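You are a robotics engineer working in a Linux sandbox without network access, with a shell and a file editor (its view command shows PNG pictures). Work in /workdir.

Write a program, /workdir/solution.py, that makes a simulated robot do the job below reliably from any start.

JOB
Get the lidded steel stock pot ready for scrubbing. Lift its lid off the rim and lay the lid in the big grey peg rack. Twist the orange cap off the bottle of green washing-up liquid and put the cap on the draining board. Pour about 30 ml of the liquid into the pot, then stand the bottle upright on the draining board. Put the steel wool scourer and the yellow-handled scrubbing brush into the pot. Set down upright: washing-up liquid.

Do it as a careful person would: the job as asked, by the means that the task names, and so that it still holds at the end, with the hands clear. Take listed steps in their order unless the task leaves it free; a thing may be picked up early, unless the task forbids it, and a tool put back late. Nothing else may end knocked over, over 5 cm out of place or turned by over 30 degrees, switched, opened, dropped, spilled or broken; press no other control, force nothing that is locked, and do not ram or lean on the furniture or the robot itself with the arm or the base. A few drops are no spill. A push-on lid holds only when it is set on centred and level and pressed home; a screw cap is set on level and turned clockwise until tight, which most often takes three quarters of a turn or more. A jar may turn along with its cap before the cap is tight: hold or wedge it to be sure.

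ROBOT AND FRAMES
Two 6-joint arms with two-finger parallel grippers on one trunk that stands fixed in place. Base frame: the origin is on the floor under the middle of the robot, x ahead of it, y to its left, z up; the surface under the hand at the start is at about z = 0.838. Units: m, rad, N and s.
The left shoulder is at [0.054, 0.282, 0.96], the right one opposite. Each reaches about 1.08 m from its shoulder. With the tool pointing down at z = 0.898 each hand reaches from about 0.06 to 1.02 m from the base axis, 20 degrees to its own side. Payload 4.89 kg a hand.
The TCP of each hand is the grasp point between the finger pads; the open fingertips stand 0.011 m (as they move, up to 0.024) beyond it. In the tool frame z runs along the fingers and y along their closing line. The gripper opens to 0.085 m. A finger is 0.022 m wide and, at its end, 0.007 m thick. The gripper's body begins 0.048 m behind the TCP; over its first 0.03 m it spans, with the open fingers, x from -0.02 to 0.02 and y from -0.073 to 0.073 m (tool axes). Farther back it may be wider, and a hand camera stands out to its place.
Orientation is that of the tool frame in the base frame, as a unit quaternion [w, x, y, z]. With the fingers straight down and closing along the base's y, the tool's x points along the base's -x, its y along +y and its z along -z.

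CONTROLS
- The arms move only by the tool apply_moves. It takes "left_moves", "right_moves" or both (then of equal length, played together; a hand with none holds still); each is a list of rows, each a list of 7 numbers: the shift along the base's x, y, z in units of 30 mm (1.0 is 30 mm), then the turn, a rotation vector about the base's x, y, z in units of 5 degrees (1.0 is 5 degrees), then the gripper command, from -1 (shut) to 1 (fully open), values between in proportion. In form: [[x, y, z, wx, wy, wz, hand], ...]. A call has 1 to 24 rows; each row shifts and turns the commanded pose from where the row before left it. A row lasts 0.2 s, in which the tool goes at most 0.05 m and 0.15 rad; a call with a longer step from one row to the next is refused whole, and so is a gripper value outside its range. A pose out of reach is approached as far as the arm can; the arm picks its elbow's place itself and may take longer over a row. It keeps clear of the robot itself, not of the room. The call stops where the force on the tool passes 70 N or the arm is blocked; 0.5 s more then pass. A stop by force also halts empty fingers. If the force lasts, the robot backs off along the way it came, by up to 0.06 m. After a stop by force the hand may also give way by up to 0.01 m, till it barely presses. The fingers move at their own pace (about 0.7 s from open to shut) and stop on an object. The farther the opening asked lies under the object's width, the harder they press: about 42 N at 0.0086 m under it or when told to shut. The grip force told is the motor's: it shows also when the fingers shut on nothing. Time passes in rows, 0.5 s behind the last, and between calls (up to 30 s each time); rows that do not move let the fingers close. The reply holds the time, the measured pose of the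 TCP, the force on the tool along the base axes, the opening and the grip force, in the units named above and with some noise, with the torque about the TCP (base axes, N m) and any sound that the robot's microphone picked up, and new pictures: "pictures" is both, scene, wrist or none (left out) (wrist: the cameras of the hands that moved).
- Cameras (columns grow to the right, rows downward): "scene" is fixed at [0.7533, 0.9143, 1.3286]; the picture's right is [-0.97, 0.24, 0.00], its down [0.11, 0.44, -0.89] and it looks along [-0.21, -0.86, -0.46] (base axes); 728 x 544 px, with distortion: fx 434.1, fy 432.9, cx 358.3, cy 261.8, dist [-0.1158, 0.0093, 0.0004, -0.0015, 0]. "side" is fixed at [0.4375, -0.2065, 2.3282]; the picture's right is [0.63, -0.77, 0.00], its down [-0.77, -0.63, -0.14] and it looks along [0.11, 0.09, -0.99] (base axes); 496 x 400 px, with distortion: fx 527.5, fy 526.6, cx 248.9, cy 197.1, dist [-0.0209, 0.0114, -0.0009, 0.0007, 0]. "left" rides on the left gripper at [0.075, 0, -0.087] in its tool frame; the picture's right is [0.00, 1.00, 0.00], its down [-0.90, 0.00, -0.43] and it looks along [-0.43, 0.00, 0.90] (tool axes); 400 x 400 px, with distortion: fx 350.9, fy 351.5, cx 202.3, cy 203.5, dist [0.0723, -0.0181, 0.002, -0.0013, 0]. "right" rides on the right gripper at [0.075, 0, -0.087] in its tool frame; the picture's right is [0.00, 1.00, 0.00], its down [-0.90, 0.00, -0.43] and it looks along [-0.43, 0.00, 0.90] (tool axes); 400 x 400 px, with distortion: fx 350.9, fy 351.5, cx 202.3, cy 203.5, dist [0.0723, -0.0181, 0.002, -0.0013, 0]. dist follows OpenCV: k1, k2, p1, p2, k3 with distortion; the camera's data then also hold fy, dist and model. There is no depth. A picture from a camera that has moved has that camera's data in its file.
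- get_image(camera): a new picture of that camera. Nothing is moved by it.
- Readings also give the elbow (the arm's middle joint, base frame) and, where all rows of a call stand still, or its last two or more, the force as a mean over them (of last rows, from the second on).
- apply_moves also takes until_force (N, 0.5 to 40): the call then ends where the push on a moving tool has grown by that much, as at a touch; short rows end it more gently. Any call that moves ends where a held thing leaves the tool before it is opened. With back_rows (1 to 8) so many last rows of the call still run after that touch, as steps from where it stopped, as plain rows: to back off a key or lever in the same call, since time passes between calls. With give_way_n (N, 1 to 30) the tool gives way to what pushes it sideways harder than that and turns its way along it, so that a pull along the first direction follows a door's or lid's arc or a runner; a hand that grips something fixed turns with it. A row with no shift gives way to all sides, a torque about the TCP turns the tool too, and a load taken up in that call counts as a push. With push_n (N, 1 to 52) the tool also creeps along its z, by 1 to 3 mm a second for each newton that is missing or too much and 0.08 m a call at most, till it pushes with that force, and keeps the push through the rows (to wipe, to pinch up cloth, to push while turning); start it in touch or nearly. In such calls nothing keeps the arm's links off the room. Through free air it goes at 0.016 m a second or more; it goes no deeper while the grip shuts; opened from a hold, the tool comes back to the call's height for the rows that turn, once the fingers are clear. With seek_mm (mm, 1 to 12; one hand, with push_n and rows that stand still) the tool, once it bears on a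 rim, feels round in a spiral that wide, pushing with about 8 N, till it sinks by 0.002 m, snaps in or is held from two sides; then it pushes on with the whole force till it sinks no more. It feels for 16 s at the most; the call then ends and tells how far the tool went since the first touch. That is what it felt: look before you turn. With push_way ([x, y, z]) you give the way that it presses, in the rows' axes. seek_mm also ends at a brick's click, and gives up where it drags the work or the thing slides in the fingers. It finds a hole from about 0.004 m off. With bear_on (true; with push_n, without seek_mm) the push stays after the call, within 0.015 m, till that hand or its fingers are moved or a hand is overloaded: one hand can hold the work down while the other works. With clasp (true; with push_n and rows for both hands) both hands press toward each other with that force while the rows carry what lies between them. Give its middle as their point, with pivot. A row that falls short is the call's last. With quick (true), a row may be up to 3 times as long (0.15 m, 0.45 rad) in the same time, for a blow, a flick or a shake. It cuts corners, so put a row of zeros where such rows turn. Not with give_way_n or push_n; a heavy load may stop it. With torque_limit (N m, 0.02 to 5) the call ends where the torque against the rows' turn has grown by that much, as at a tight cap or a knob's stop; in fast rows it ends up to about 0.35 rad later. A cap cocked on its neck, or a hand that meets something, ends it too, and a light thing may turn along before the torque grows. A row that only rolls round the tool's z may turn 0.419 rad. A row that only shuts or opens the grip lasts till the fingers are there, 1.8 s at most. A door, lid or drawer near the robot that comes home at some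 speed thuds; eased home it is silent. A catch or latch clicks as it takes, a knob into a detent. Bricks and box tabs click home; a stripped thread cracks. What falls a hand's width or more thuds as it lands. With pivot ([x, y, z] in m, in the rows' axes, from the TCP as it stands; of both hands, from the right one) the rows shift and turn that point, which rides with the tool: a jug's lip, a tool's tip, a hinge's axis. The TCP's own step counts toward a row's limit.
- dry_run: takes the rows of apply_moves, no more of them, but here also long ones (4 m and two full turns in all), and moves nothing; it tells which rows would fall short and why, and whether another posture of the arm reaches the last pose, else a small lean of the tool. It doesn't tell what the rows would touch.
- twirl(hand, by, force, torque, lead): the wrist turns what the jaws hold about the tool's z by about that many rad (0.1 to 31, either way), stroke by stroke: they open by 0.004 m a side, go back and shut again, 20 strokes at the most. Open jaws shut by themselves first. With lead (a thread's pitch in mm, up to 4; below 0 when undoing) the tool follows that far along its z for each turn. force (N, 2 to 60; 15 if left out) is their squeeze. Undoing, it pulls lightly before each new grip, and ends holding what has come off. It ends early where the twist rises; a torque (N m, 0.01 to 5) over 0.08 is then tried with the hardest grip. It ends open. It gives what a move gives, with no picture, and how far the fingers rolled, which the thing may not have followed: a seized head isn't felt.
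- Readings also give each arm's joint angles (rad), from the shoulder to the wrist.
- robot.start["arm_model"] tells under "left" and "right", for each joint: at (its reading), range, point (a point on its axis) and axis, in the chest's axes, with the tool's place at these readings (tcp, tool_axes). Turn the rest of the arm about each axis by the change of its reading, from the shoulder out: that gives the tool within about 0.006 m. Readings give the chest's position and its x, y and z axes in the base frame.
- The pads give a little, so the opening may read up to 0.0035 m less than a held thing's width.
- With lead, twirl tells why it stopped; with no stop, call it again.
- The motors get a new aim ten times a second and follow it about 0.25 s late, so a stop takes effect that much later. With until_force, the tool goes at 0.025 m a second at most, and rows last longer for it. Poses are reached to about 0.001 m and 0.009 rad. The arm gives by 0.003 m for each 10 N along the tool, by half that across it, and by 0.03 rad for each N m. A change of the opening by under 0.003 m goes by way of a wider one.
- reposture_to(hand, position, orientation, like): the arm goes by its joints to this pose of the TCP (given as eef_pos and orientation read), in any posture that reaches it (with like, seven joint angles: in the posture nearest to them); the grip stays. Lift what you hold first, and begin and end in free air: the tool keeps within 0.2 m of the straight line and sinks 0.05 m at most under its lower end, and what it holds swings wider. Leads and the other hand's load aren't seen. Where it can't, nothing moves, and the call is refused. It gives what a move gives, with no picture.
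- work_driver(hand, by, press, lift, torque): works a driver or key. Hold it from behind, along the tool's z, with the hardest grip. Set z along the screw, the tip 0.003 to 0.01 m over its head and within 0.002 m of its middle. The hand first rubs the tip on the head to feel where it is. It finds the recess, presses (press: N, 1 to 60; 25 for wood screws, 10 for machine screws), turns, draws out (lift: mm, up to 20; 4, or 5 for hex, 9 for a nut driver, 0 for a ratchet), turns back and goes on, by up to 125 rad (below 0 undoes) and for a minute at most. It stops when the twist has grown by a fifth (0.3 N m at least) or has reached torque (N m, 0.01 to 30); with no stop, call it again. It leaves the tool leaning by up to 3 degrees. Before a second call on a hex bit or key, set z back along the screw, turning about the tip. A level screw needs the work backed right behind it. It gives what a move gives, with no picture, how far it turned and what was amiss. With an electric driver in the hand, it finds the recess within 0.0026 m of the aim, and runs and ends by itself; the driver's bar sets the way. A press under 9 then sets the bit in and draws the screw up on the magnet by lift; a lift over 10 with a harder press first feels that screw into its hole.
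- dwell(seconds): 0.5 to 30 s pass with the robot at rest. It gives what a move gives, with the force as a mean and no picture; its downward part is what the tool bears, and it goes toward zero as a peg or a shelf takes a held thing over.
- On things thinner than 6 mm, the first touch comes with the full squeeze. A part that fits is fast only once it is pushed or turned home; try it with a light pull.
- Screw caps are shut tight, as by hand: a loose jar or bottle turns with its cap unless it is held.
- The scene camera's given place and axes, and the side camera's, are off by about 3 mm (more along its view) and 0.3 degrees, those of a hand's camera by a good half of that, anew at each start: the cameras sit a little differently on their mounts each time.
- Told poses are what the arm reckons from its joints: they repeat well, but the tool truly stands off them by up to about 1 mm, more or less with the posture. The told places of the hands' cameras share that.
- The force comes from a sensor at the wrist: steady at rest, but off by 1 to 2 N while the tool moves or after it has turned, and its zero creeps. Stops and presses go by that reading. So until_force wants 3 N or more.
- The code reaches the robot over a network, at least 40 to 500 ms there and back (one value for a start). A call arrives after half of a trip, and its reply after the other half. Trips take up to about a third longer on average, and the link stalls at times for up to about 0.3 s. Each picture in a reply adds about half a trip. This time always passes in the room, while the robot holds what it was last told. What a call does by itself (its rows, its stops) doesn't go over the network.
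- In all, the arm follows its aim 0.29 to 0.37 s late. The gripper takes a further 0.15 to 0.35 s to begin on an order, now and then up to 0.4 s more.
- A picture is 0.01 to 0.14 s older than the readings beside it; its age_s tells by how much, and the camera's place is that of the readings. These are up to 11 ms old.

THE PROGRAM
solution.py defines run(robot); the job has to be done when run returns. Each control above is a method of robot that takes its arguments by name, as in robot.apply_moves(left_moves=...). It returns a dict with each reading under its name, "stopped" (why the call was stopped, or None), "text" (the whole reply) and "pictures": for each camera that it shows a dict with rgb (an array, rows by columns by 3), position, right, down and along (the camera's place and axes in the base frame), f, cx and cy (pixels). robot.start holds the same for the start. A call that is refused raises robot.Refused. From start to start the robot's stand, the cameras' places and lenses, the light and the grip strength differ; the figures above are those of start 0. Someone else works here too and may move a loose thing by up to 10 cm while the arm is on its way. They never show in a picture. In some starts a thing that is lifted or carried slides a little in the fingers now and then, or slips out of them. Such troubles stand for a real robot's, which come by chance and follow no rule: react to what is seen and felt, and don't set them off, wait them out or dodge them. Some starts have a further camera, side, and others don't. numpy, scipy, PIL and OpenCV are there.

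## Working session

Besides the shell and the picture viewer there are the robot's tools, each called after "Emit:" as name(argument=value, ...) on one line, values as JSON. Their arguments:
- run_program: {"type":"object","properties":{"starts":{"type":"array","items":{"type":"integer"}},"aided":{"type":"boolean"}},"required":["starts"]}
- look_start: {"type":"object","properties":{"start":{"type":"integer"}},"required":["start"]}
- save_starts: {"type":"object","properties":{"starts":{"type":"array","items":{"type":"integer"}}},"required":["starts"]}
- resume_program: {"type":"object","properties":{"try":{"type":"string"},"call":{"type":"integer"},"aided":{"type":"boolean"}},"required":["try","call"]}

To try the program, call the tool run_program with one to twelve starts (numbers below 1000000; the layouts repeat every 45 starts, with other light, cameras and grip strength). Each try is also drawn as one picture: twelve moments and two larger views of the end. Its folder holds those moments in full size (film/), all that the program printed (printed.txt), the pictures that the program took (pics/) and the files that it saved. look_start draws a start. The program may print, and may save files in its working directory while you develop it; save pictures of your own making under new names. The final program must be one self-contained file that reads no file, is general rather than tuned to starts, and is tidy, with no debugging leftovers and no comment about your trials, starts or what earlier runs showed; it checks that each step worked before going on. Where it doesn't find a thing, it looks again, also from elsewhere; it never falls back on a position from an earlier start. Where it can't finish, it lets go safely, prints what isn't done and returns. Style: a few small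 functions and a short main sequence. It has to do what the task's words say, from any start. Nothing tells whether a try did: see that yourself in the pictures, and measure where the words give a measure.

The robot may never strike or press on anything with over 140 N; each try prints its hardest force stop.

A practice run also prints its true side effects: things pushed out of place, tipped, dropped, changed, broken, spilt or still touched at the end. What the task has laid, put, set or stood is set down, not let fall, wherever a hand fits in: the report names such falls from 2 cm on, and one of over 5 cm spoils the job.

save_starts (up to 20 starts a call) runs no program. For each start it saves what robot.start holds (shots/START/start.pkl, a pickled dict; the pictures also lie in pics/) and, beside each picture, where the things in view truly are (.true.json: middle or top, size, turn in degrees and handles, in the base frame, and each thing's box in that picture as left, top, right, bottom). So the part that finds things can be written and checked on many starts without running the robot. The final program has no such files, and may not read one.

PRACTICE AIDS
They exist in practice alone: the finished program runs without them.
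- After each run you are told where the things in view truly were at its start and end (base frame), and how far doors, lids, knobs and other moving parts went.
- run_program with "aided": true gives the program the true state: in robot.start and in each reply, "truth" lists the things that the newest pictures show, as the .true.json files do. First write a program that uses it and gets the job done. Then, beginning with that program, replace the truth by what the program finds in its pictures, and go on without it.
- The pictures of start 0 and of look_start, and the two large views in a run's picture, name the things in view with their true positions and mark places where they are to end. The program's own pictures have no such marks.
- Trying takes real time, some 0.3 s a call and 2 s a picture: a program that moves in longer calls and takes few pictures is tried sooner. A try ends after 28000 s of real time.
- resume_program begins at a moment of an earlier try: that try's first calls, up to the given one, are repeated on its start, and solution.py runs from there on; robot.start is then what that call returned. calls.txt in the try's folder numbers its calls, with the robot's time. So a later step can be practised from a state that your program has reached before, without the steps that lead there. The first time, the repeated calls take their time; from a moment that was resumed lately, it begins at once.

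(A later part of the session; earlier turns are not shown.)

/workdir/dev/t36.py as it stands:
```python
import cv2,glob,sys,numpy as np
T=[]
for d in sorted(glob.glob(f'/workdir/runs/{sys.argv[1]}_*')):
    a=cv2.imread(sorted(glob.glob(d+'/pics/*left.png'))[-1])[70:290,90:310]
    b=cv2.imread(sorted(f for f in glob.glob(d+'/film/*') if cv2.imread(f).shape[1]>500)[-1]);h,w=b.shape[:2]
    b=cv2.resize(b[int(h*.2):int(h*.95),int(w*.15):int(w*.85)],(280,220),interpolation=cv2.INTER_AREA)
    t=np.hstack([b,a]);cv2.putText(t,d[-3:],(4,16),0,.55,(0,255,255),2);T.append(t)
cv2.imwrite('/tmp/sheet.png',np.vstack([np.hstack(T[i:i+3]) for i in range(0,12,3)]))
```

View /tmp/sheet.png

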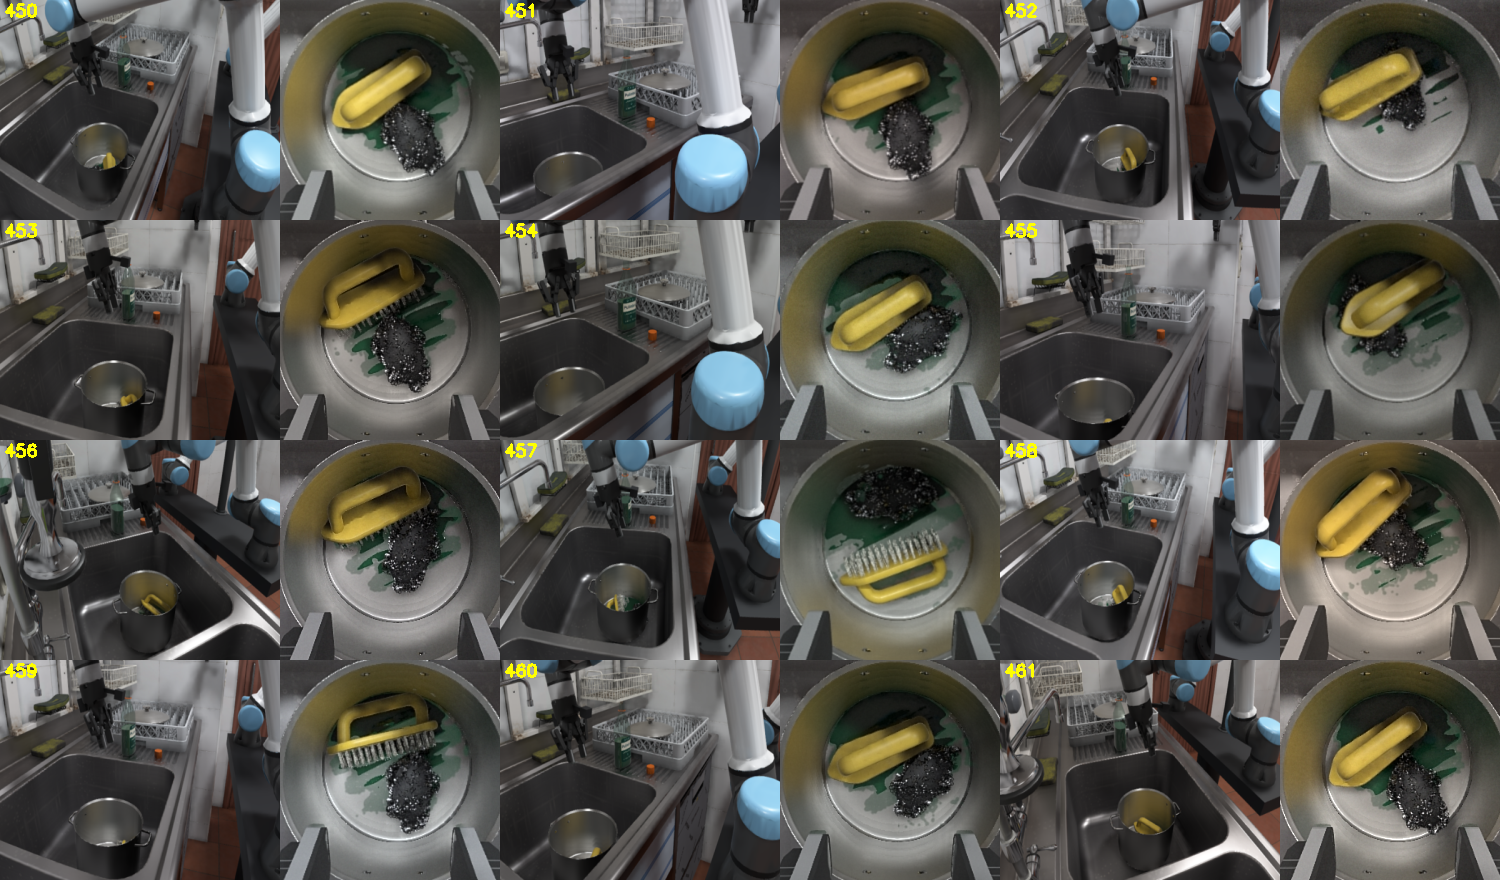

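Emit:
run_program(starts=[9012,9013,18014,27015,36016,45017,54018,63019,77777,123456,500001,987654])

```text
start 9012: the program ran to its end; ended at 430 s after 217 calls; force stops 0; side effects: none; picture: runs/029_start9012/film.png
truly, at the start (base frame, m): stock pot lid middle [0.596, 0.313, 0.768], turned -90.0 degrees; grey peg rack top [0.634, -0.316, 0.852], turned -90.0 degrees; washing-up liquid middle [0.63, 0.01, 0.96], turned -90.0 degrees; stock pot middle [0.604, 0.317, 0.65], turned 0.0 degrees; draining board top [0.64, -0.25, 0.84], turned -90.0 degrees; steel wool scourer middle [0.8, 0.01, 0.854], turned 0.0 degrees; scrubbing brush middle [0.76, -0.417, 0.967], turned -90.0 degrees; lid middle [0.63, 0.01, 1.071], turned -90.0 degrees
truly, at the end (base frame, m): stock pot lid middle [0.609, -0.207, 0.955], turned -90.0 degrees; grey peg rack top [0.634, -0.316, 0.852], turned -90.0 degrees; washing-up liquid middle [0.632, 0.01, 0.96], turned -89.0 degrees; stock pot middle [0.604, 0.317, 0.65], turned 0.0 degrees; draining board top [0.64, -0.25, 0.84], turned -90.0 degrees; steel wool scourer middle [0.65, 0.35, 0.577], turned -2.0 degrees; stock pot top [0.609, 0.319, 0.559], turned 0.0 degrees; scrubbing brush middle [0.576, 0.292, 0.599], turned -71.0 degrees; lid middle [0.492, 0.013, 0.853], turned 99.0 degrees; swing spout middle [0.927, 0.408, 1.15], turned to 0.0 degrees (shut 0.0, open 125.0); spout tap lever middle [0.978, 0.509, 1.037], turned to 0.0 degrees (shut 0.0, open 100.0); soap button middle [0.966, 0.406, 1.203], slid to -0.0 (shut 0.0, open 0.012); cold tap lever middle [0.967, 0.517, 0.91], turned to 100.0 degrees (shut 0.0, open 100.0)
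truly, parts that move: swing spout turns from 0 (shut) to 125 (open) degrees: 0 at the start, 0 to 0 on the way, 0 at the end; soap button slides from 0 (shut) to 12 (open) mm: -0 at the start, -0 to -0 on the way, -0 at the end; spout tap lever turns from 0 (shut) to 100 (open) degrees: 0 at the start, 0 to 0 on the way, 0 at the end; cold tap lever turns from 0 (shut) to 100 (open) degrees: 100 at the start, 100 to 100 on the way, 100 at the end; sink lamp switch turns from -5 (shut) to 5 (open) degrees: 5 at the start, 5 to 5 on the way, 5 at the end; soap dispenser lid turns from 0 (shut) to 80 (open) degrees: -0 at the start, -0 to -0 on the way, -0 at the end
The bottle's level shows 31 ml poured.
Trouble: the scourer has slid in the fingers
The pot is ready for scrubbing.

start 9013: the program ran to its end; ended at 343 s after 180 calls; force stops 0; side effects: none; picture: runs/029_start9013/film.png
truly, at the start (base frame, m): stock pot lid middle [0.596, 0.413, 0.768], turned -90.0 degrees; grey peg rack top [0.634, -0.216, 0.852], turned -90.0 degrees; washing-up liquid middle [0.63, 0.11, 0.96], turned -90.0 degrees; stock pot middle [0.604, 0.417, 0.65], turned 0.0 degrees; draining board top [0.64, -0.15, 0.84], turned -90.0 degrees; steel wool scourer middle [0.8, 0.11, 0.854], turned 0.0 degrees; scrubbing brush middle [0.76, -0.317, 0.967], turned -90.0 degrees; lid middle [0.63, 0.11, 1.071], turned -90.0 degrees; grey peg rack middle [0.634, -0.216, 0.891], turned -90.0 degrees
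truly, at the end (base frame, m): stock pot lid middle [0.606, -0.111, 0.955], turned -90.0 degrees; grey peg rack top [0.634, -0.216, 0.852], turned -90.0 degrees; washing-up liquid middle [0.63, 0.107, 0.96], turned -87.0 degrees; stock pot middle [0.604, 0.417, 0.65], turned 0.0 degrees; draining board top [0.64, -0.15, 0.84], turned -90.0 degrees; steel wool scourer middle [0.627, 0.47, 0.576], turned -21.0 degrees; stock pot top [0.609, 0.419, 0.559], turned 0.0 degrees; scrubbing brush middle [0.581, 0.395, 0.599], turned -68.0 degrees; lid middle [0.49, 0.108, 0.853], turned 105.0 degrees; swing spout middle [0.927, 0.508, 1.15], turned to 0.0 degrees (shut 0.0, open 125.0); spout tap lever middle [0.978, 0.609, 1.037], turned to 0.0 degrees (shut 0.0, open 100.0); cold tap lever middle [0.967, 0.617, 0.91], turned to 100.0 degrees (shut 0.0, open 100.0); soap button middle [0.966, 0.506, 1.203], slid to -0.0 (shut 0.0, open 0.012)
truly, parts that move: swing spout turns from 0 (shut) to 125 (open) degrees: 0 at the start, 0 to 0 on the way, 0 at the end; soap button slides from 0 (shut) to 12 (open) mm: -0 at the start, -0 to -0 on the way, -0 at the end; spout tap lever turns from 0 (shut) to 100 (open) degrees: 0 at the start, 0 to 0 on the way, 0 at the end; cold tap lever turns from 0 (shut) to 100 (open) degrees: 100 at the start, 100 to 100 on the way, 100 at the end; sink lamp switch turns from -5 (shut) to 5 (open) degrees: 5 at the start, 5 to 5 on the way, 5 at the end; soap dispenser lid turns from 0 (shut) to 80 (open) degrees: -0 at the start, -0 to -0 on the way, -0 at the end
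The bottle's level shows 30 ml poured.
The pot is ready for scrubbing.

start 18014: the program ran to its end; ended at 342 s after 181 calls; force stops 0; side effects: none; picture: runs/029_start18014/film.png
truly, at the start (base frame, m): stock pot lid middle [0.596, 0.363, 0.768], turned -90.0 degrees; grey peg rack top [0.634, -0.266, 0.852], turned -90.0 degrees; washing-up liquid middle [0.63, 0.06, 0.96], turned -90.0 degrees; stock pot middle [0.604, 0.367, 0.65], turned 0.0 degrees; draining board top [0.64, -0.2, 0.84], turned -90.0 degrees; steel wool scourer middle [0.8, 0.06, 0.854], turned 0.0 degrees; scrubbing brush middle [0.76, -0.367, 0.967], turned -90.0 degrees; lid middle [0.63, 0.06, 1.071], turned -90.0 degrees
truly, at the end (base frame, m): stock pot lid middle [0.613, -0.164, 0.955], turned -90.0 degrees; grey peg rack top [0.634, -0.266, 0.852], turned -90.0 degrees; washing-up liquid middle [0.631, 0.055, 0.96], turned -91.0 degrees; stock pot middle [0.604, 0.367, 0.65], turned 0.0 degrees; draining board top [0.64, -0.2, 0.84], turned -90.0 degrees; steel wool scourer middle [0.635, 0.368, 0.575], turned 7.0 degrees; stock pot top [0.609, 0.369, 0.559], turned 0.0 degrees; scrubbing brush middle [0.552, 0.324, 0.604], turned -58.0 degrees; lid middle [0.488, 0.052, 0.853], turned 90.0 degrees; swing spout middle [0.927, 0.458, 1.15], turned to 0.0 degrees (shut 0.0, open 125.0); spout tap lever middle [0.978, 0.559, 1.037], turned to 0.0 degrees (shut 0.0, open 100.0); soap button middle [0.966, 0.456, 1.203], slid to -0.0 (shut 0.0, open 0.012); cold tap lever middle [0.967, 0.567, 0.91], turned to 100.0 degrees (shut 0.0, open 100.0)
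truly, parts that move: swing spout turns from 0 (shut) to 125 (open) degrees: 0 at the start, 0 to 0 on the way, 0 at the end; soap button slides from 0 (shut) to 12 (open) mm: -0 at the start, -0 to -0 on the way, -0 at the end; spout tap lever turns from 0 (shut) to 100 (open) degrees: 0 at the start, 0 to 0 on the way, 0 at the end; cold tap lever turns from 0 (shut) to 100 (open) degrees: 100 at the start, 100 to 100 on the way, 100 at the end; sink lamp switch turns from -5 (shut) to 5 (open) degrees: 5 at the start, 5 to 5 on the way, 5 at the end; soap dispenser lid turns from 0 (shut) to 80 (open) degrees: -0 at the start, -0 to -0 on the way, -0 at the end
The bottle's level shows 32 ml poured.
The pot is ready for scrubbing.

start 27015: the program ran to its end; ended at 364 s after 186 calls; force stops 0; side effects: none; picture: runs/029_start27015/film.png
truly, at the start (base frame, m): stock pot lid middle [0.596, 0.313, 0.768], turned -90.0 degrees; grey peg rack top [0.634, -0.316, 0.852], turned -90.0 degrees; washing-up liquid middle [0.63, 0.01, 0.96], turned -90.0 degrees; stock pot middle [0.604, 0.317, 0.65], turned 0.0 degrees; draining board top [0.64, -0.25, 0.84], turned -90.0 degrees; steel wool scourer middle [0.8, 0.01, 0.854], turned 0.0 degrees; scrubbing brush middle [0.76, -0.417, 0.967], turned -90.0 degrees; lid middle [0.63, 0.01, 1.071], turned -90.0 degrees
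truly, at the end (base frame, m): stock pot lid middle [0.605, -0.208, 0.955], turned -90.0 degrees; grey peg rack top [0.634, -0.316, 0.852], turned -90.0 degrees; washing-up liquid middle [0.628, 0.009, 0.96], turned -90.0 degrees; stock pot middle [0.604, 0.317, 0.65], turned 0.0 degrees; draining board top [0.64, -0.25, 0.84], turned -90.0 degrees; steel wool scourer middle [0.56, 0.356, 0.572], turned -2.0 degrees; stock pot top [0.609, 0.319, 0.559], turned 0.0 degrees; scrubbing brush middle [0.562, 0.28, 0.612], turned -64.0 degrees; lid middle [0.489, 0.011, 0.853], turned 89.0 degrees; swing spout middle [0.927, 0.408, 1.15], turned to 0.0 degrees (shut 0.0, open 125.0); spout tap lever middle [0.978, 0.509, 1.037], turned to 0.0 degrees (shut 0.0, open 100.0); soap button middle [0.966, 0.406, 1.203], slid to -0.0 (shut 0.0, open 0.012); cold tap lever middle [0.967, 0.517, 0.91], turned to 100.0 degrees (shut 0.0, open 100.0)
truly, parts that move: swing spout turns from 0 (shut) to 125 (open) degrees: 0 at the start, 0 to 0 on the way, 0 at the end; soap button slides from 0 (shut) to 12 (open) mm: -0 at the start, -0 to -0 on the way, -0 at the end; spout tap lever turns from 0 (shut) to 100 (open) degrees: 0 at the start, 0 to 0 on the way, 0 at the end; cold tap lever turns from 0 (shut) to 100 (open) degrees: 100 at the start, 100 to 100 on the way, 100 at the end; sink lamp switch turns from -5 (shut) to 5 (open) degrees: 5 at the start, 5 to 5 on the way, 5 at the end; soap dispenser lid turns from 0 (shut) to 80 (open) degrees: -0 at the start, -0 to -0 on the way, -0 at the end
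The bottle's level shows 31 ml poured.
The pot is ready for scrubbing.

start 36016: the program ran to its end; ended at 380 s after 179 calls; force stops 0; side effects: none; picture: runs/029_start36016/film.png
truly, at the start (base frame, m): stock pot lid middle [0.596, 0.413, 0.768], turned -90.0 degrees; grey peg rack top [0.634, -0.216, 0.852], turned -90.0 degrees; washing-up liquid middle [0.63, 0.11, 0.96], turned -90.0 degrees; stock pot middle [0.604, 0.417, 0.65], turned 0.0 degrees; draining board top [0.64, -0.15, 0.84], turned -90.0 degrees; steel wool scourer middle [0.8, 0.11, 0.854], turned 0.0 degrees; scrubbing brush middle [0.76, -0.317, 0.967], turned -90.0 degrees; lid middle [0.63, 0.11, 1.071], turned -90.0 degrees
truly, at the end (base frame, m): stock pot lid middle [0.603, -0.113, 0.955], turned -90.0 degrees; grey peg rack top [0.634, -0.216, 0.852], turned -90.0 degrees; washing-up liquid middle [0.626, 0.111, 0.96], turned -90.0 degrees; stock pot middle [0.604, 0.417, 0.65], turned 0.0 degrees; draining board top [0.64, -0.15, 0.84], turned -90.0 degrees; steel wool scourer middle [0.59, 0.404, 0.572], turned 20.0 degrees; stock pot top [0.609, 0.419, 0.559], turned 0.0 degrees; scrubbing brush middle [0.579, 0.392, 0.628], turned -69.0 degrees; lid middle [0.487, 0.107, 0.853], turned 77.0 degrees; swing spout middle [0.927, 0.508, 1.15], turned to 0.0 degrees (shut 0.0, open 125.0); spout tap lever middle [0.978, 0.609, 1.037], turned to 0.0 degrees (shut 0.0, open 100.0); cold tap lever middle [0.967, 0.617, 0.91], turned to 100.0 degrees (shut 0.0, open 100.0); soap button middle [0.966, 0.506, 1.203], slid to -0.0 (shut 0.0, open 0.012); worn yellow sponge middle [0.982, 0.226, 0.862]
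truly, parts that move: swing spout turns from 0 (shut) to 125 (open) degrees: 0 at the start, 0 to 0 on the way, 0 at the end; soap button slides from 0 (shut) to 12 (open) mm: -0 at the start, -0 to -0 on the way, -0 at the end; spout tap lever turns from 0 (shut) to 100 (open) degrees: 0 at the start, 0 to 0 on the way, 0 at the end; cold tap lever turns from 0 (shut) to 100 (open) degrees: 100 at the start, 100 to 100 on the way, 100 at the end; sink lamp switch turns from -5 (shut) to 5 (open) degrees: 5 at the start, 5 to 5 on the way, 5 at the end; soap dispenser lid turns from 0 (shut) to 80 (open) degrees: -0 at the start, -0 to -0 on the way, -0 at the end
The bottle's level shows 27 ml poured.
The pot is ready for scrubbing.

start 45017: the program ran to its end; ended at 358 s after 180 calls; force stops 0; side effects: none; picture: runs/029_start45017/film.png
truly, at the start (base frame, m): stock pot lid middle [0.596, 0.363, 0.768], turned -90.0 degrees; grey peg rack top [0.634, -0.266, 0.852], turned -90.0 degrees; washing-up liquid middle [0.63, 0.06, 0.96], turned -90.0 degrees; stock pot middle [0.604, 0.367, 0.65], turned 0.0 degrees; draining board top [0.64, -0.2, 0.84], turned -90.0 degrees; steel wool scourer middle [0.8, 0.06, 0.854], turned 0.0 degrees; scrubbing brush middle [0.76, -0.367, 0.967], turned -90.0 degrees; lid middle [0.63, 0.06, 1.071], turned -90.0 degrees; grey peg rack middle [0.634, -0.266, 0.891], turned -90.0 degrees
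truly, at the end (base frame, m): stock pot lid middle [0.609, -0.162, 0.955], turned -90.0 degrees; grey peg rack top [0.634, -0.266, 0.852], turned -90.0 degrees; washing-up liquid middle [0.629, 0.058, 0.96], turned -95.0 degrees; stock pot middle [0.604, 0.367, 0.65], turned 0.0 degrees; draining board top [0.64, -0.2, 0.84], turned -90.0 degrees; steel wool scourer middle [0.597, 0.417, 0.574], turned 19.0 degrees; stock pot top [0.609, 0.369, 0.559], turned 0.0 degrees; scrubbing brush middle [0.564, 0.324, 0.598], turned -50.0 degrees; lid middle [0.49, 0.056, 0.853], turned 79.0 degrees; swing spout middle [0.927, 0.458, 1.15], turned to 0.0 degrees (shut 0.0, open 125.0); spout tap lever middle [0.978, 0.559, 1.037], turned to 0.0 degrees (shut 0.0, open 100.0); soap button middle [0.966, 0.456, 1.203], slid to -0.0 (shut 0.0, open 0.012); cold tap lever middle [0.967, 0.567, 0.91], turned to 100.0 degrees (shut 0.0, open 100.0)
truly, parts that move: swing spout turns from 0 (shut) to 125 (open) degrees: 0 at the start, 0 to 0 on the way, 0 at the end; soap button slides from 0 (shut) to 12 (open) mm: -0 at the start, -0 to -0 on the way, -0 at the end; spout tap lever turns from 0 (shut) to 100 (open) degrees: 0 at the start, 0 to 0 on the way, 0 at the end; cold tap lever turns from 0 (shut) to 100 (open) degrees: 100 at the start, 100 to 100 on the way, 100 at the end; soap dispenser lid turns from 0 (shut) to 80 (open) degrees: -0 at the start, -0 to -0 on the way, -0 at the end
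The bottle's level shows 34 ml poured.
The pot is ready for scrubbing.

start 54018: the program ran to its end; ended at 428 s after 180 calls; force stops 0; side effects: none; picture: runs/029_start54018/film.png
truly, at the start (base frame, m): stock pot lid middle [0.596, 0.313, 0.768], turned -90.0 degrees; grey peg rack top [0.634, -0.316, 0.852], turned -90.0 degrees; washing-up liquid middle [0.63, 0.01, 0.96], turned -90.0 degrees; stock pot middle [0.604, 0.317, 0.65], turned 0.0 degrees; draining board top [0.64, -0.25, 0.84], turned -90.0 degrees; steel wool scourer middle [0.8, 0.01, 0.854], turned 0.0 degrees; scrubbing brush middle [0.76, -0.417, 0.967], turned -90.0 degrees; lid middle [0.63, 0.01, 1.071], turned -90.0 degrees; grey peg rack middle [0.634, -0.316, 0.891], turned -90.0 degrees; swing spout middle [0.927, 0.408, 1.15], turned to 0.0 degrees (shut 0.0, open 125.0); upper wire basket middle [0.908, -0.372, 1.348], turned -90.0 degrees
truly, at the end (base frame, m): stock pot lid middle [0.614, -0.215, 0.955], turned -90.0 degrees; grey peg rack top [0.634, -0.316, 0.852], turned -90.0 degrees; washing-up liquid middle [0.638, 0.002, 0.96], turned -93.0 degrees; stock pot middle [0.604, 0.317, 0.65], turned 0.0 degrees; draining board top [0.64, -0.25, 0.84], turned -90.0 degrees; steel wool scourer middle [0.648, 0.333, 0.576], turned 57.0 degrees; stock pot top [0.609, 0.319, 0.559], turned 0.0 degrees; scrubbing brush middle [0.583, 0.282, 0.599], turned -64.0 degrees; lid middle [0.493, 0.002, 0.853], turned 88.0 degrees; swing spout middle [0.927, 0.408, 1.15], turned to 0.0 degrees (shut 0.0, open 125.0); spout tap lever middle [0.978, 0.509, 1.037], turned to 0.0 degrees (shut 0.0, open 100.0); soap button middle [0.966, 0.406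, 1.203], slid to -0.0 (shut 0.0, open 0.012); cold tap lever middle [0.967, 0.517, 0.91], turned to 100.0 degrees (shut 0.0, open 100.0); worn yellow sponge middle [0.982, 0.126, 0.862]
truly, parts that move: swing spout turns from 0 (shut) to 125 (open) degrees: 0 at the start, 0 to 0 on the way, 0 at the end; soap button slides from 0 (shut) to 12 (open) mm: -0 at the start, -0 to -0 on the way, -0 at the end; spout tap lever turns from 0 (shut) to 100 (open) degrees: 0 at the start, 0 to 0 on the way, 0 at the end; cold tap lever turns from 0 (shut) to 100 (open) degrees: 100 at the start, 100 to 100 on the way, 100 at the end; sink lamp switch turns from -5 (shut) to 5 (open) degrees: 5 at the start, 5 to 5 on the way, 5 at the end; soap dispenser lid turns from 0 (shut) to 80 (open) degrees: -0 at the start, -0 to -0 on the way, -0 at the end
The bottle's level shows 31 ml poured.
The pot is ready for scrubbing.

start 63019: the program ran to its end; ended at 366 s after 186 calls; force stops 0; side effects: none; picture: runs/029_start63019/film.png
truly, at the start (base frame, m): stock pot lid middle [0.596, 0.413, 0.768], turned -90.0 degrees; grey peg rack top [0.634, -0.216, 0.852], turned -90.0 degrees; washing-up liquid middle [0.63, 0.11, 0.96], turned -90.0 degrees; stock pot middle [0.604, 0.417, 0.65], turned 0.0 degrees; draining board top [0.64, -0.15, 0.84], turned -90.0 degrees; steel wool scourer middle [0.8, 0.11, 0.854], turned 0.0 degrees; scrubbing brush middle [0.76, -0.317, 0.967], turned -90.0 degrees; lid middle [0.63, 0.11, 1.071], turned -90.0 degrees
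truly, at the end (base frame, m): stock pot lid middle [0.608, -0.106, 0.955], turned -90.0 degrees; grey peg rack top [0.634, -0.216, 0.852], turned -90.0 degrees; washing-up liquid middle [0.627, 0.109, 0.96], turned -86.0 degrees; stock pot middle [0.604, 0.417, 0.65], turned 0.0 degrees; draining board top [0.64, -0.15, 0.84], turned -90.0 degrees; steel wool scourer middle [0.613, 0.437, 0.575], turned 59.0 degrees; stock pot top [0.609, 0.419, 0.559], turned 0.0 degrees; scrubbing brush middle [0.549, 0.377, 0.604], turned -61.0 degrees; lid middle [0.487, 0.106, 0.853], turned 90.0 degrees; swing spout middle [0.927, 0.508, 1.15], turned to 0.0 degrees (shut 0.0, open 125.0); soap button middle [0.966, 0.506, 1.203], slid to -0.0 (shut 0.0, open 0.012); spout tap lever middle [0.978, 0.609, 1.037], turned to 0.0 degrees (shut 0.0, open 100.0); cold tap lever middle [0.967, 0.617, 0.91], turned to 100.0 degrees (shut 0.0, open 100.0)
truly, parts that move: swing spout turns from 0 (shut) to 125 (open) degrees: 0 at the start, 0 to 0 on the way, 0 at the end; soap button slides from 0 (shut) to 12 (open) mm: -0 at the start, -0 to -0 on the way, -0 at the end; spout tap lever turns from 0 (shut) to 100 (open) degrees: 0 at the start, 0 to 0 on the way, 0 at the end; cold tap lever turns from 0 (shut) to 100 (open) degrees: 100 at the start, 100 to 100 on the way, 100 at the end; sink lamp switch turns from -5 (shut) to 5 (open) degrees: 5 at the start, 5 to 5 on the way, 5 at the end; soap dispenser lid turns from 0 (shut) to 80 (open) degrees: -0 at the start, -0 to -0 on the way, -0 at the end
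The bottle's level shows 33 ml poured.
The pot is ready for scrubbing.

start 77777: the program ran to its end; ended at 383 s after 186 calls; force stops 0; side effects: none; picture: runs/029_start77777/film.png
truly, at the start (base frame, m): stock pot lid middle [0.596, 0.363, 0.768], turned -90.0 degrees; grey peg rack top [0.634, -0.266, 0.852], turned -90.0 degrees; washing-up liquid middle [0.63, 0.06, 0.96], turned -90.0 degrees; stock pot middle [0.604, 0.367, 0.65], turned 0.0 degrees; draining board top [0.64, -0.2, 0.84], turned -90.0 degrees; steel wool scourer middle [0.8, 0.06, 0.854], turned 0.0 degrees; scrubbing brush middle [0.76, -0.367, 0.967], turned -90.0 degrees; lid middle [0.63, 0.06, 1.071], turned -90.0 degrees
truly, at the end (base frame, m): stock pot lid middle [0.603, -0.16, 0.955], turned -90.0 degrees; grey peg rack top [0.634, -0.266, 0.852], turned -90.0 degrees; washing-up liquid middle [0.625, 0.059, 0.96], turned -91.0 degrees; stock pot middle [0.604, 0.367, 0.65], turned 0.0 degrees; draining board top [0.64, -0.2, 0.84], turned -90.0 degrees; steel wool scourer middle [0.574, 0.373, 0.572], turned 59.0 degrees; stock pot top [0.609, 0.369, 0.559], turned 0.0 degrees; scrubbing brush middle [0.576, 0.322, 0.62], turned -61.0 degrees; lid middle [0.478, 0.058, 0.853], turned 89.0 degrees; swing spout middle [0.927, 0.458, 1.15], turned to 0.0 degrees (shut 0.0, open 125.0); spout tap lever middle [0.978, 0.559, 1.037], turned to 0.0 degrees (shut 0.0, open 100.0); soap button middle [0.966, 0.456, 1.203], slid to -0.0 (shut 0.0, open 0.012); cold tap lever middle [0.967, 0.567, 0.91], turned to 100.0 degrees (shut 0.0, open 100.0)
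truly, parts that move: swing spout turns from 0 (shut) to 125 (open) degrees: 0 at the start, 0 to 0 on the way, 0 at the end; soap button slides from 0 (shut) to 12 (open) mm: -0 at the start, -0 to -0 on the way, -0 at the end; spout tap lever turns from 0 (shut) to 100 (open) degrees: 0 at the start, 0 to 0 on the way, 0 at the end; cold tap lever turns from 0 (shut) to 100 (open) degrees: 100 at the start, 100 to 100 on the way, 100 at the end; sink lamp switch turns from -5 (shut) to 5 (open) degrees: 5 at the start, 5 to 5 on the way, 5 at the end; soap dispenser lid turns from 0 (shut) to 80 (open) degrees: -0 at the start, -0 to -0 on the way, -0 at the end
The bottle's level shows 28 ml poured.
The pot is ready for scrubbing.

start 123456: the program ran to its end; ended at 390 s after 187 calls; force stops 0; side effects: none; picture: runs/029_start123456/film.png
truly, at the start (base frame, m): stock pot lid middle [0.596, 0.313, 0.768], turned -90.0 degrees; grey peg rack top [0.634, -0.316, 0.852], turned -90.0 degrees; washing-up liquid middle [0.63, 0.01, 0.96], turned -90.0 degrees; stock pot middle [0.604, 0.317, 0.65], turned 0.0 degrees; draining board top [0.64, -0.25, 0.84], turned -90.0 degrees; steel wool scourer middle [0.8, 0.01, 0.854], turned 0.0 degrees; scrubbing brush middle [0.76, -0.417, 0.967], turned -90.0 degrees; lid middle [0.63, 0.01, 1.071], turned -90.0 degrees
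truly, at the end (base frame, m): stock pot lid middle [0.606, -0.21, 0.955], turned -90.0 degrees; grey peg rack top [0.634, -0.316, 0.852], turned -90.0 degrees; washing-up liquid middle [0.63, 0.008, 0.96], turned -93.0 degrees; stock pot middle [0.604, 0.317, 0.65], turned 0.0 degrees; draining board top [0.64, -0.25, 0.84], turned -90.0 degrees; steel wool scourer middle [0.646, 0.333, 0.576], turned 8.0 degrees; stock pot top [0.609, 0.319, 0.559], turned 0.0 degrees; scrubbing brush middle [0.576, 0.295, 0.599], turned -52.0 degrees; lid middle [0.487, 0.01, 0.853], turned 102.0 degrees; swing spout middle [0.927, 0.408, 1.15], turned to 0.0 degrees (shut 0.0, open 125.0); spout tap lever middle [0.978, 0.509, 1.037], turned to 0.0 degrees (shut 0.0, open 100.0); soap button middle [0.966, 0.406, 1.203], slid to -0.0 (shut 0.0, open 0.012); cold tap lever middle [0.967, 0.517, 0.91], turned to 100.0 degrees (shut 0.0, open 100.0)
truly, parts that move: swing spout turns from 0 (shut) to 125 (open) degrees: 0 at the start, 0 to 0 on the way, 0 at the end; soap button slides from 0 (shut) to 12 (open) mm: -0 at the start, -0 to -0 on the way, -0 at the end; spout tap lever turns from 0 (shut) to 100 (open) degrees: 0 at the start, 0 to 0 on the way, 0 at the end; cold tap lever turns from 0 (shut) to 100 (open) degrees: 100 at the start, 100 to 100 on the way, 100 at the end; sink lamp switch turns from -5 (shut) to 5 (open) degrees: 5 at the start, 5 to 5 on the way, 5 at the end; soap dispenser lid turns from 0 (shut) to 80 (open) degrees: -0 at the start, -0 to -0 on the way, -0 at the end
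The bottle's level shows 29 ml poured.
The pot is ready for scrubbing.

start 500001: the program ran to its end; ended at 482 s after 227 calls; force stops 0; side effects: none; picture: runs/029_start500001/film.png
truly, at the start (base frame, m): stock pot lid middle [0.596, 0.313, 0.768], turned -90.0 degrees; grey peg rack top [0.634, -0.316, 0.852], turned -90.0 degrees; washing-up liquid middle [0.63, 0.01, 0.96], turned -90.0 degrees; stock pot middle [0.604, 0.317, 0.65], turned 0.0 degrees; draining board top [0.64, -0.25, 0.84], turned -90.0 degrees; steel wool scourer middle [0.8, 0.01, 0.854], turned 0.0 degrees; scrubbing brush middle [0.76, -0.417, 0.967], turned -90.0 degrees; lid middle [0.63, 0.01, 1.071], turned -90.0 degrees; grey peg rack middle [0.634, -0.316, 0.891], turned -90.0 degrees
truly, at the end (base frame, m): stock pot lid middle [0.602, -0.218, 0.955], turned -90.0 degrees; grey peg rack top [0.634, -0.316, 0.852], turned -90.0 degrees; washing-up liquid middle [0.627, 0.001, 0.96], turned -85.0 degrees; stock pot middle [0.604, 0.317, 0.65], turned 0.0 degrees; draining board top [0.64, -0.25, 0.84], turned -90.0 degrees; steel wool scourer middle [0.608, 0.387, 0.576], turned -19.0 degrees; stock pot top [0.609, 0.319, 0.559], turned 0.0 degrees; scrubbing brush middle [0.57, 0.295, 0.582], turned -51.0 degrees; lid middle [0.488, 0.001, 0.853], turned 102.0 degrees; swing spout middle [0.927, 0.408, 1.15], turned to 0.0 degrees (shut 0.0, open 125.0); spout tap lever middle [0.978, 0.509, 1.037], turned to 0.0 degrees (shut 0.0, open 100.0); cold tap lever middle [0.967, 0.517, 0.91], turned to 100.0 degrees (shut 0.0, open 100.0); soap button middle [0.966, 0.406, 1.203], slid to -0.0 (shut 0.0, open 0.012); worn yellow sponge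 middle [0.982, 0.126, 0.862]
truly, parts that move: swing spout turns from 0 (shut) to 125 (open) degrees: 0 at the start, 0 to 0 on the way, 0 at the end; soap button slides from 0 (shut) to 12 (open) mm: -0 at the start, -0 to -0 on the way, -0 at the end; spout tap lever turns from 0 (shut) to 100 (open) degrees: 0 at the start, 0 to 0 on the way, 0 at the end; cold tap lever turns from 0 (shut) to 100 (open) degrees: 100 at the start, 100 to 100 on the way, 100 at the end; sink lamp switch turns from -5 (shut) to 5 (open) degrees: 5 at the start, 5 to 5 on the way, 5 at the end; soap dispenser lid turns from 0 (shut) to 80 (open) degrees: -0 at the start, -0 to -0 on the way, -0 at the end
The bottle's level shows 32 ml poured.
Trouble: the brush is not in the fingers
Trouble: the brush is not to be seen
The pot is ready for scrubbing.

start 987654: the program ran to its end; ended at 422 s after 217 calls; force stops 0; side effects: none; picture: runs/029_start987654/film.png
truly, at the start (base frame, m): stock pot lid middle [0.596, 0.363, 0.768], turned -90.0 degrees; grey peg rack top [0.634, -0.266, 0.852], turned -90.0 degrees; washing-up liquid middle [0.63, 0.06, 0.96], turned -90.0 degrees; stock pot middle [0.604, 0.367, 0.65], turned 0.0 degrees; draining board top [0.64, -0.2, 0.84], turned -90.0 degrees; steel wool scourer middle [0.8, 0.06, 0.854], turned 0.0 degrees; scrubbing brush middle [0.76, -0.367, 0.967], turned -90.0 degrees; lid middle [0.63, 0.06, 1.071], turned -90.0 degrees; grey peg rack middle [0.634, -0.266, 0.891], turned -90.0 degrees
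truly, at the end (base frame, m): stock pot lid middle [0.605, -0.165, 0.955], turned -90.0 degrees; grey peg rack top [0.634, -0.266, 0.852], turned -90.0 degrees; washing-up liquid middle [0.625, 0.051, 0.96], turned -92.0 degrees; stock pot middle [0.604, 0.367, 0.65], turned 0.0 degrees; draining board top [0.64, -0.2, 0.84], turned -90.0 degrees; steel wool scourer middle [0.656, 0.349, 0.576], turned 48.0 degrees; stock pot top [0.609, 0.369, 0.559], turned 0.0 degrees; scrubbing brush middle [0.555, 0.332, 0.584], turned -64.0 degrees; lid middle [0.486, 0.048, 0.853], turned 87.0 degrees; swing spout middle [0.927, 0.458, 1.15], turned to 0.0 degrees (shut 0.0, open 125.0); dishwasher start key middle [0.361, -0.39, 0.776], slid to -0.0 (shut 0.0, open 0.002); spout tap lever middle [0.978, 0.559, 1.037], turned to 0.0 degrees (shut 0.0, open 100.0); soap button middle [0.966, 0.456, 1.203], slid to -0.0 (shut 0.0, open 0.012); cold tap lever middle [0.967, 0.567, 0.91], turned to 100.0 degrees (shut 0.0, open 100.0)
truly, parts that move: swing spout turns from 0 (shut) to 125 (open) degrees: 0 at the start, 0 to 0 on the way, 0 at the end; soap button slides from 0 (shut) to 12 (open) mm: -0 at the start, -0 to -0 on the way, -0 at the end; spout tap lever turns from 0 (shut) to 100 (open) degrees: 0 at the start, 0 to 0 on the way, 0 at the end; cold tap lever turns from 0 (shut) to 100 (open) degrees: 100 at the start, 100 to 100 on the way, 100 at the end; dishwasher start key slides from 0 (shut) to 2 (open) mm: -0 at the start, -0 to -0 on the way, -0 at the end; sink lamp switch turns from -5 (shut) to 5 (open) degrees: 5 at the start, 5 to 5 on the way, 5 at the end; soap dispenser lid turns from 0 (shut) to 80 (open) degrees: -0 at the start, -0 to -0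 on the way, -0 at the end; dishwasher power key slides from 0 (shut) to 2 (open) mm: -0 at the start, -0 to -0 on the way, -0 at the end
The bottle's level shows 32 ml poured.
Trouble: the scourer is not in the fingers
The pot is ready for scrubbing.
```

```bash
cd /workdir; cmp solution.py dev/solution_v3.py && echo same; wc -l solution.py; cd dev; python t36.py 029; ls ../runs | grep 029
```

```text
same
908 solution.py
029_start123456
029_start18014
029_start27015
029_start36016
029_start45017
029_start500001
029_start54018
029_start63019
029_start77777
029_start9012
029_start9013
029_start987654
```

```bash
cd /workdir/runs; for s in 9012 500001 987654; do echo == $s; cat 029_start$s/printed.txt; ls 029_start$s; done
```

```text
== 9012
The bottle's level shows 31 ml poured.
Trouble: the scourer has slid in the fingers
The pot is ready for scrubbing.
calls.txt
film
film.png
pics
printed.txt
solution.py
== 500001
The bottle's level shows 32 ml poured.
Trouble: the brush is not in the fingers
Trouble: the brush is not to be seen
The pot is ready for scrubbing.
calls.txt
film
film.png
pics
printed.txt
solution.py
== 987654
The bottle's level shows 32 ml poured.
Trouble: the scourer is not in the fingers
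The pot is ready for scrubbing.
calls.txt
film
film.png
pics
printed.txt
solution.py
```

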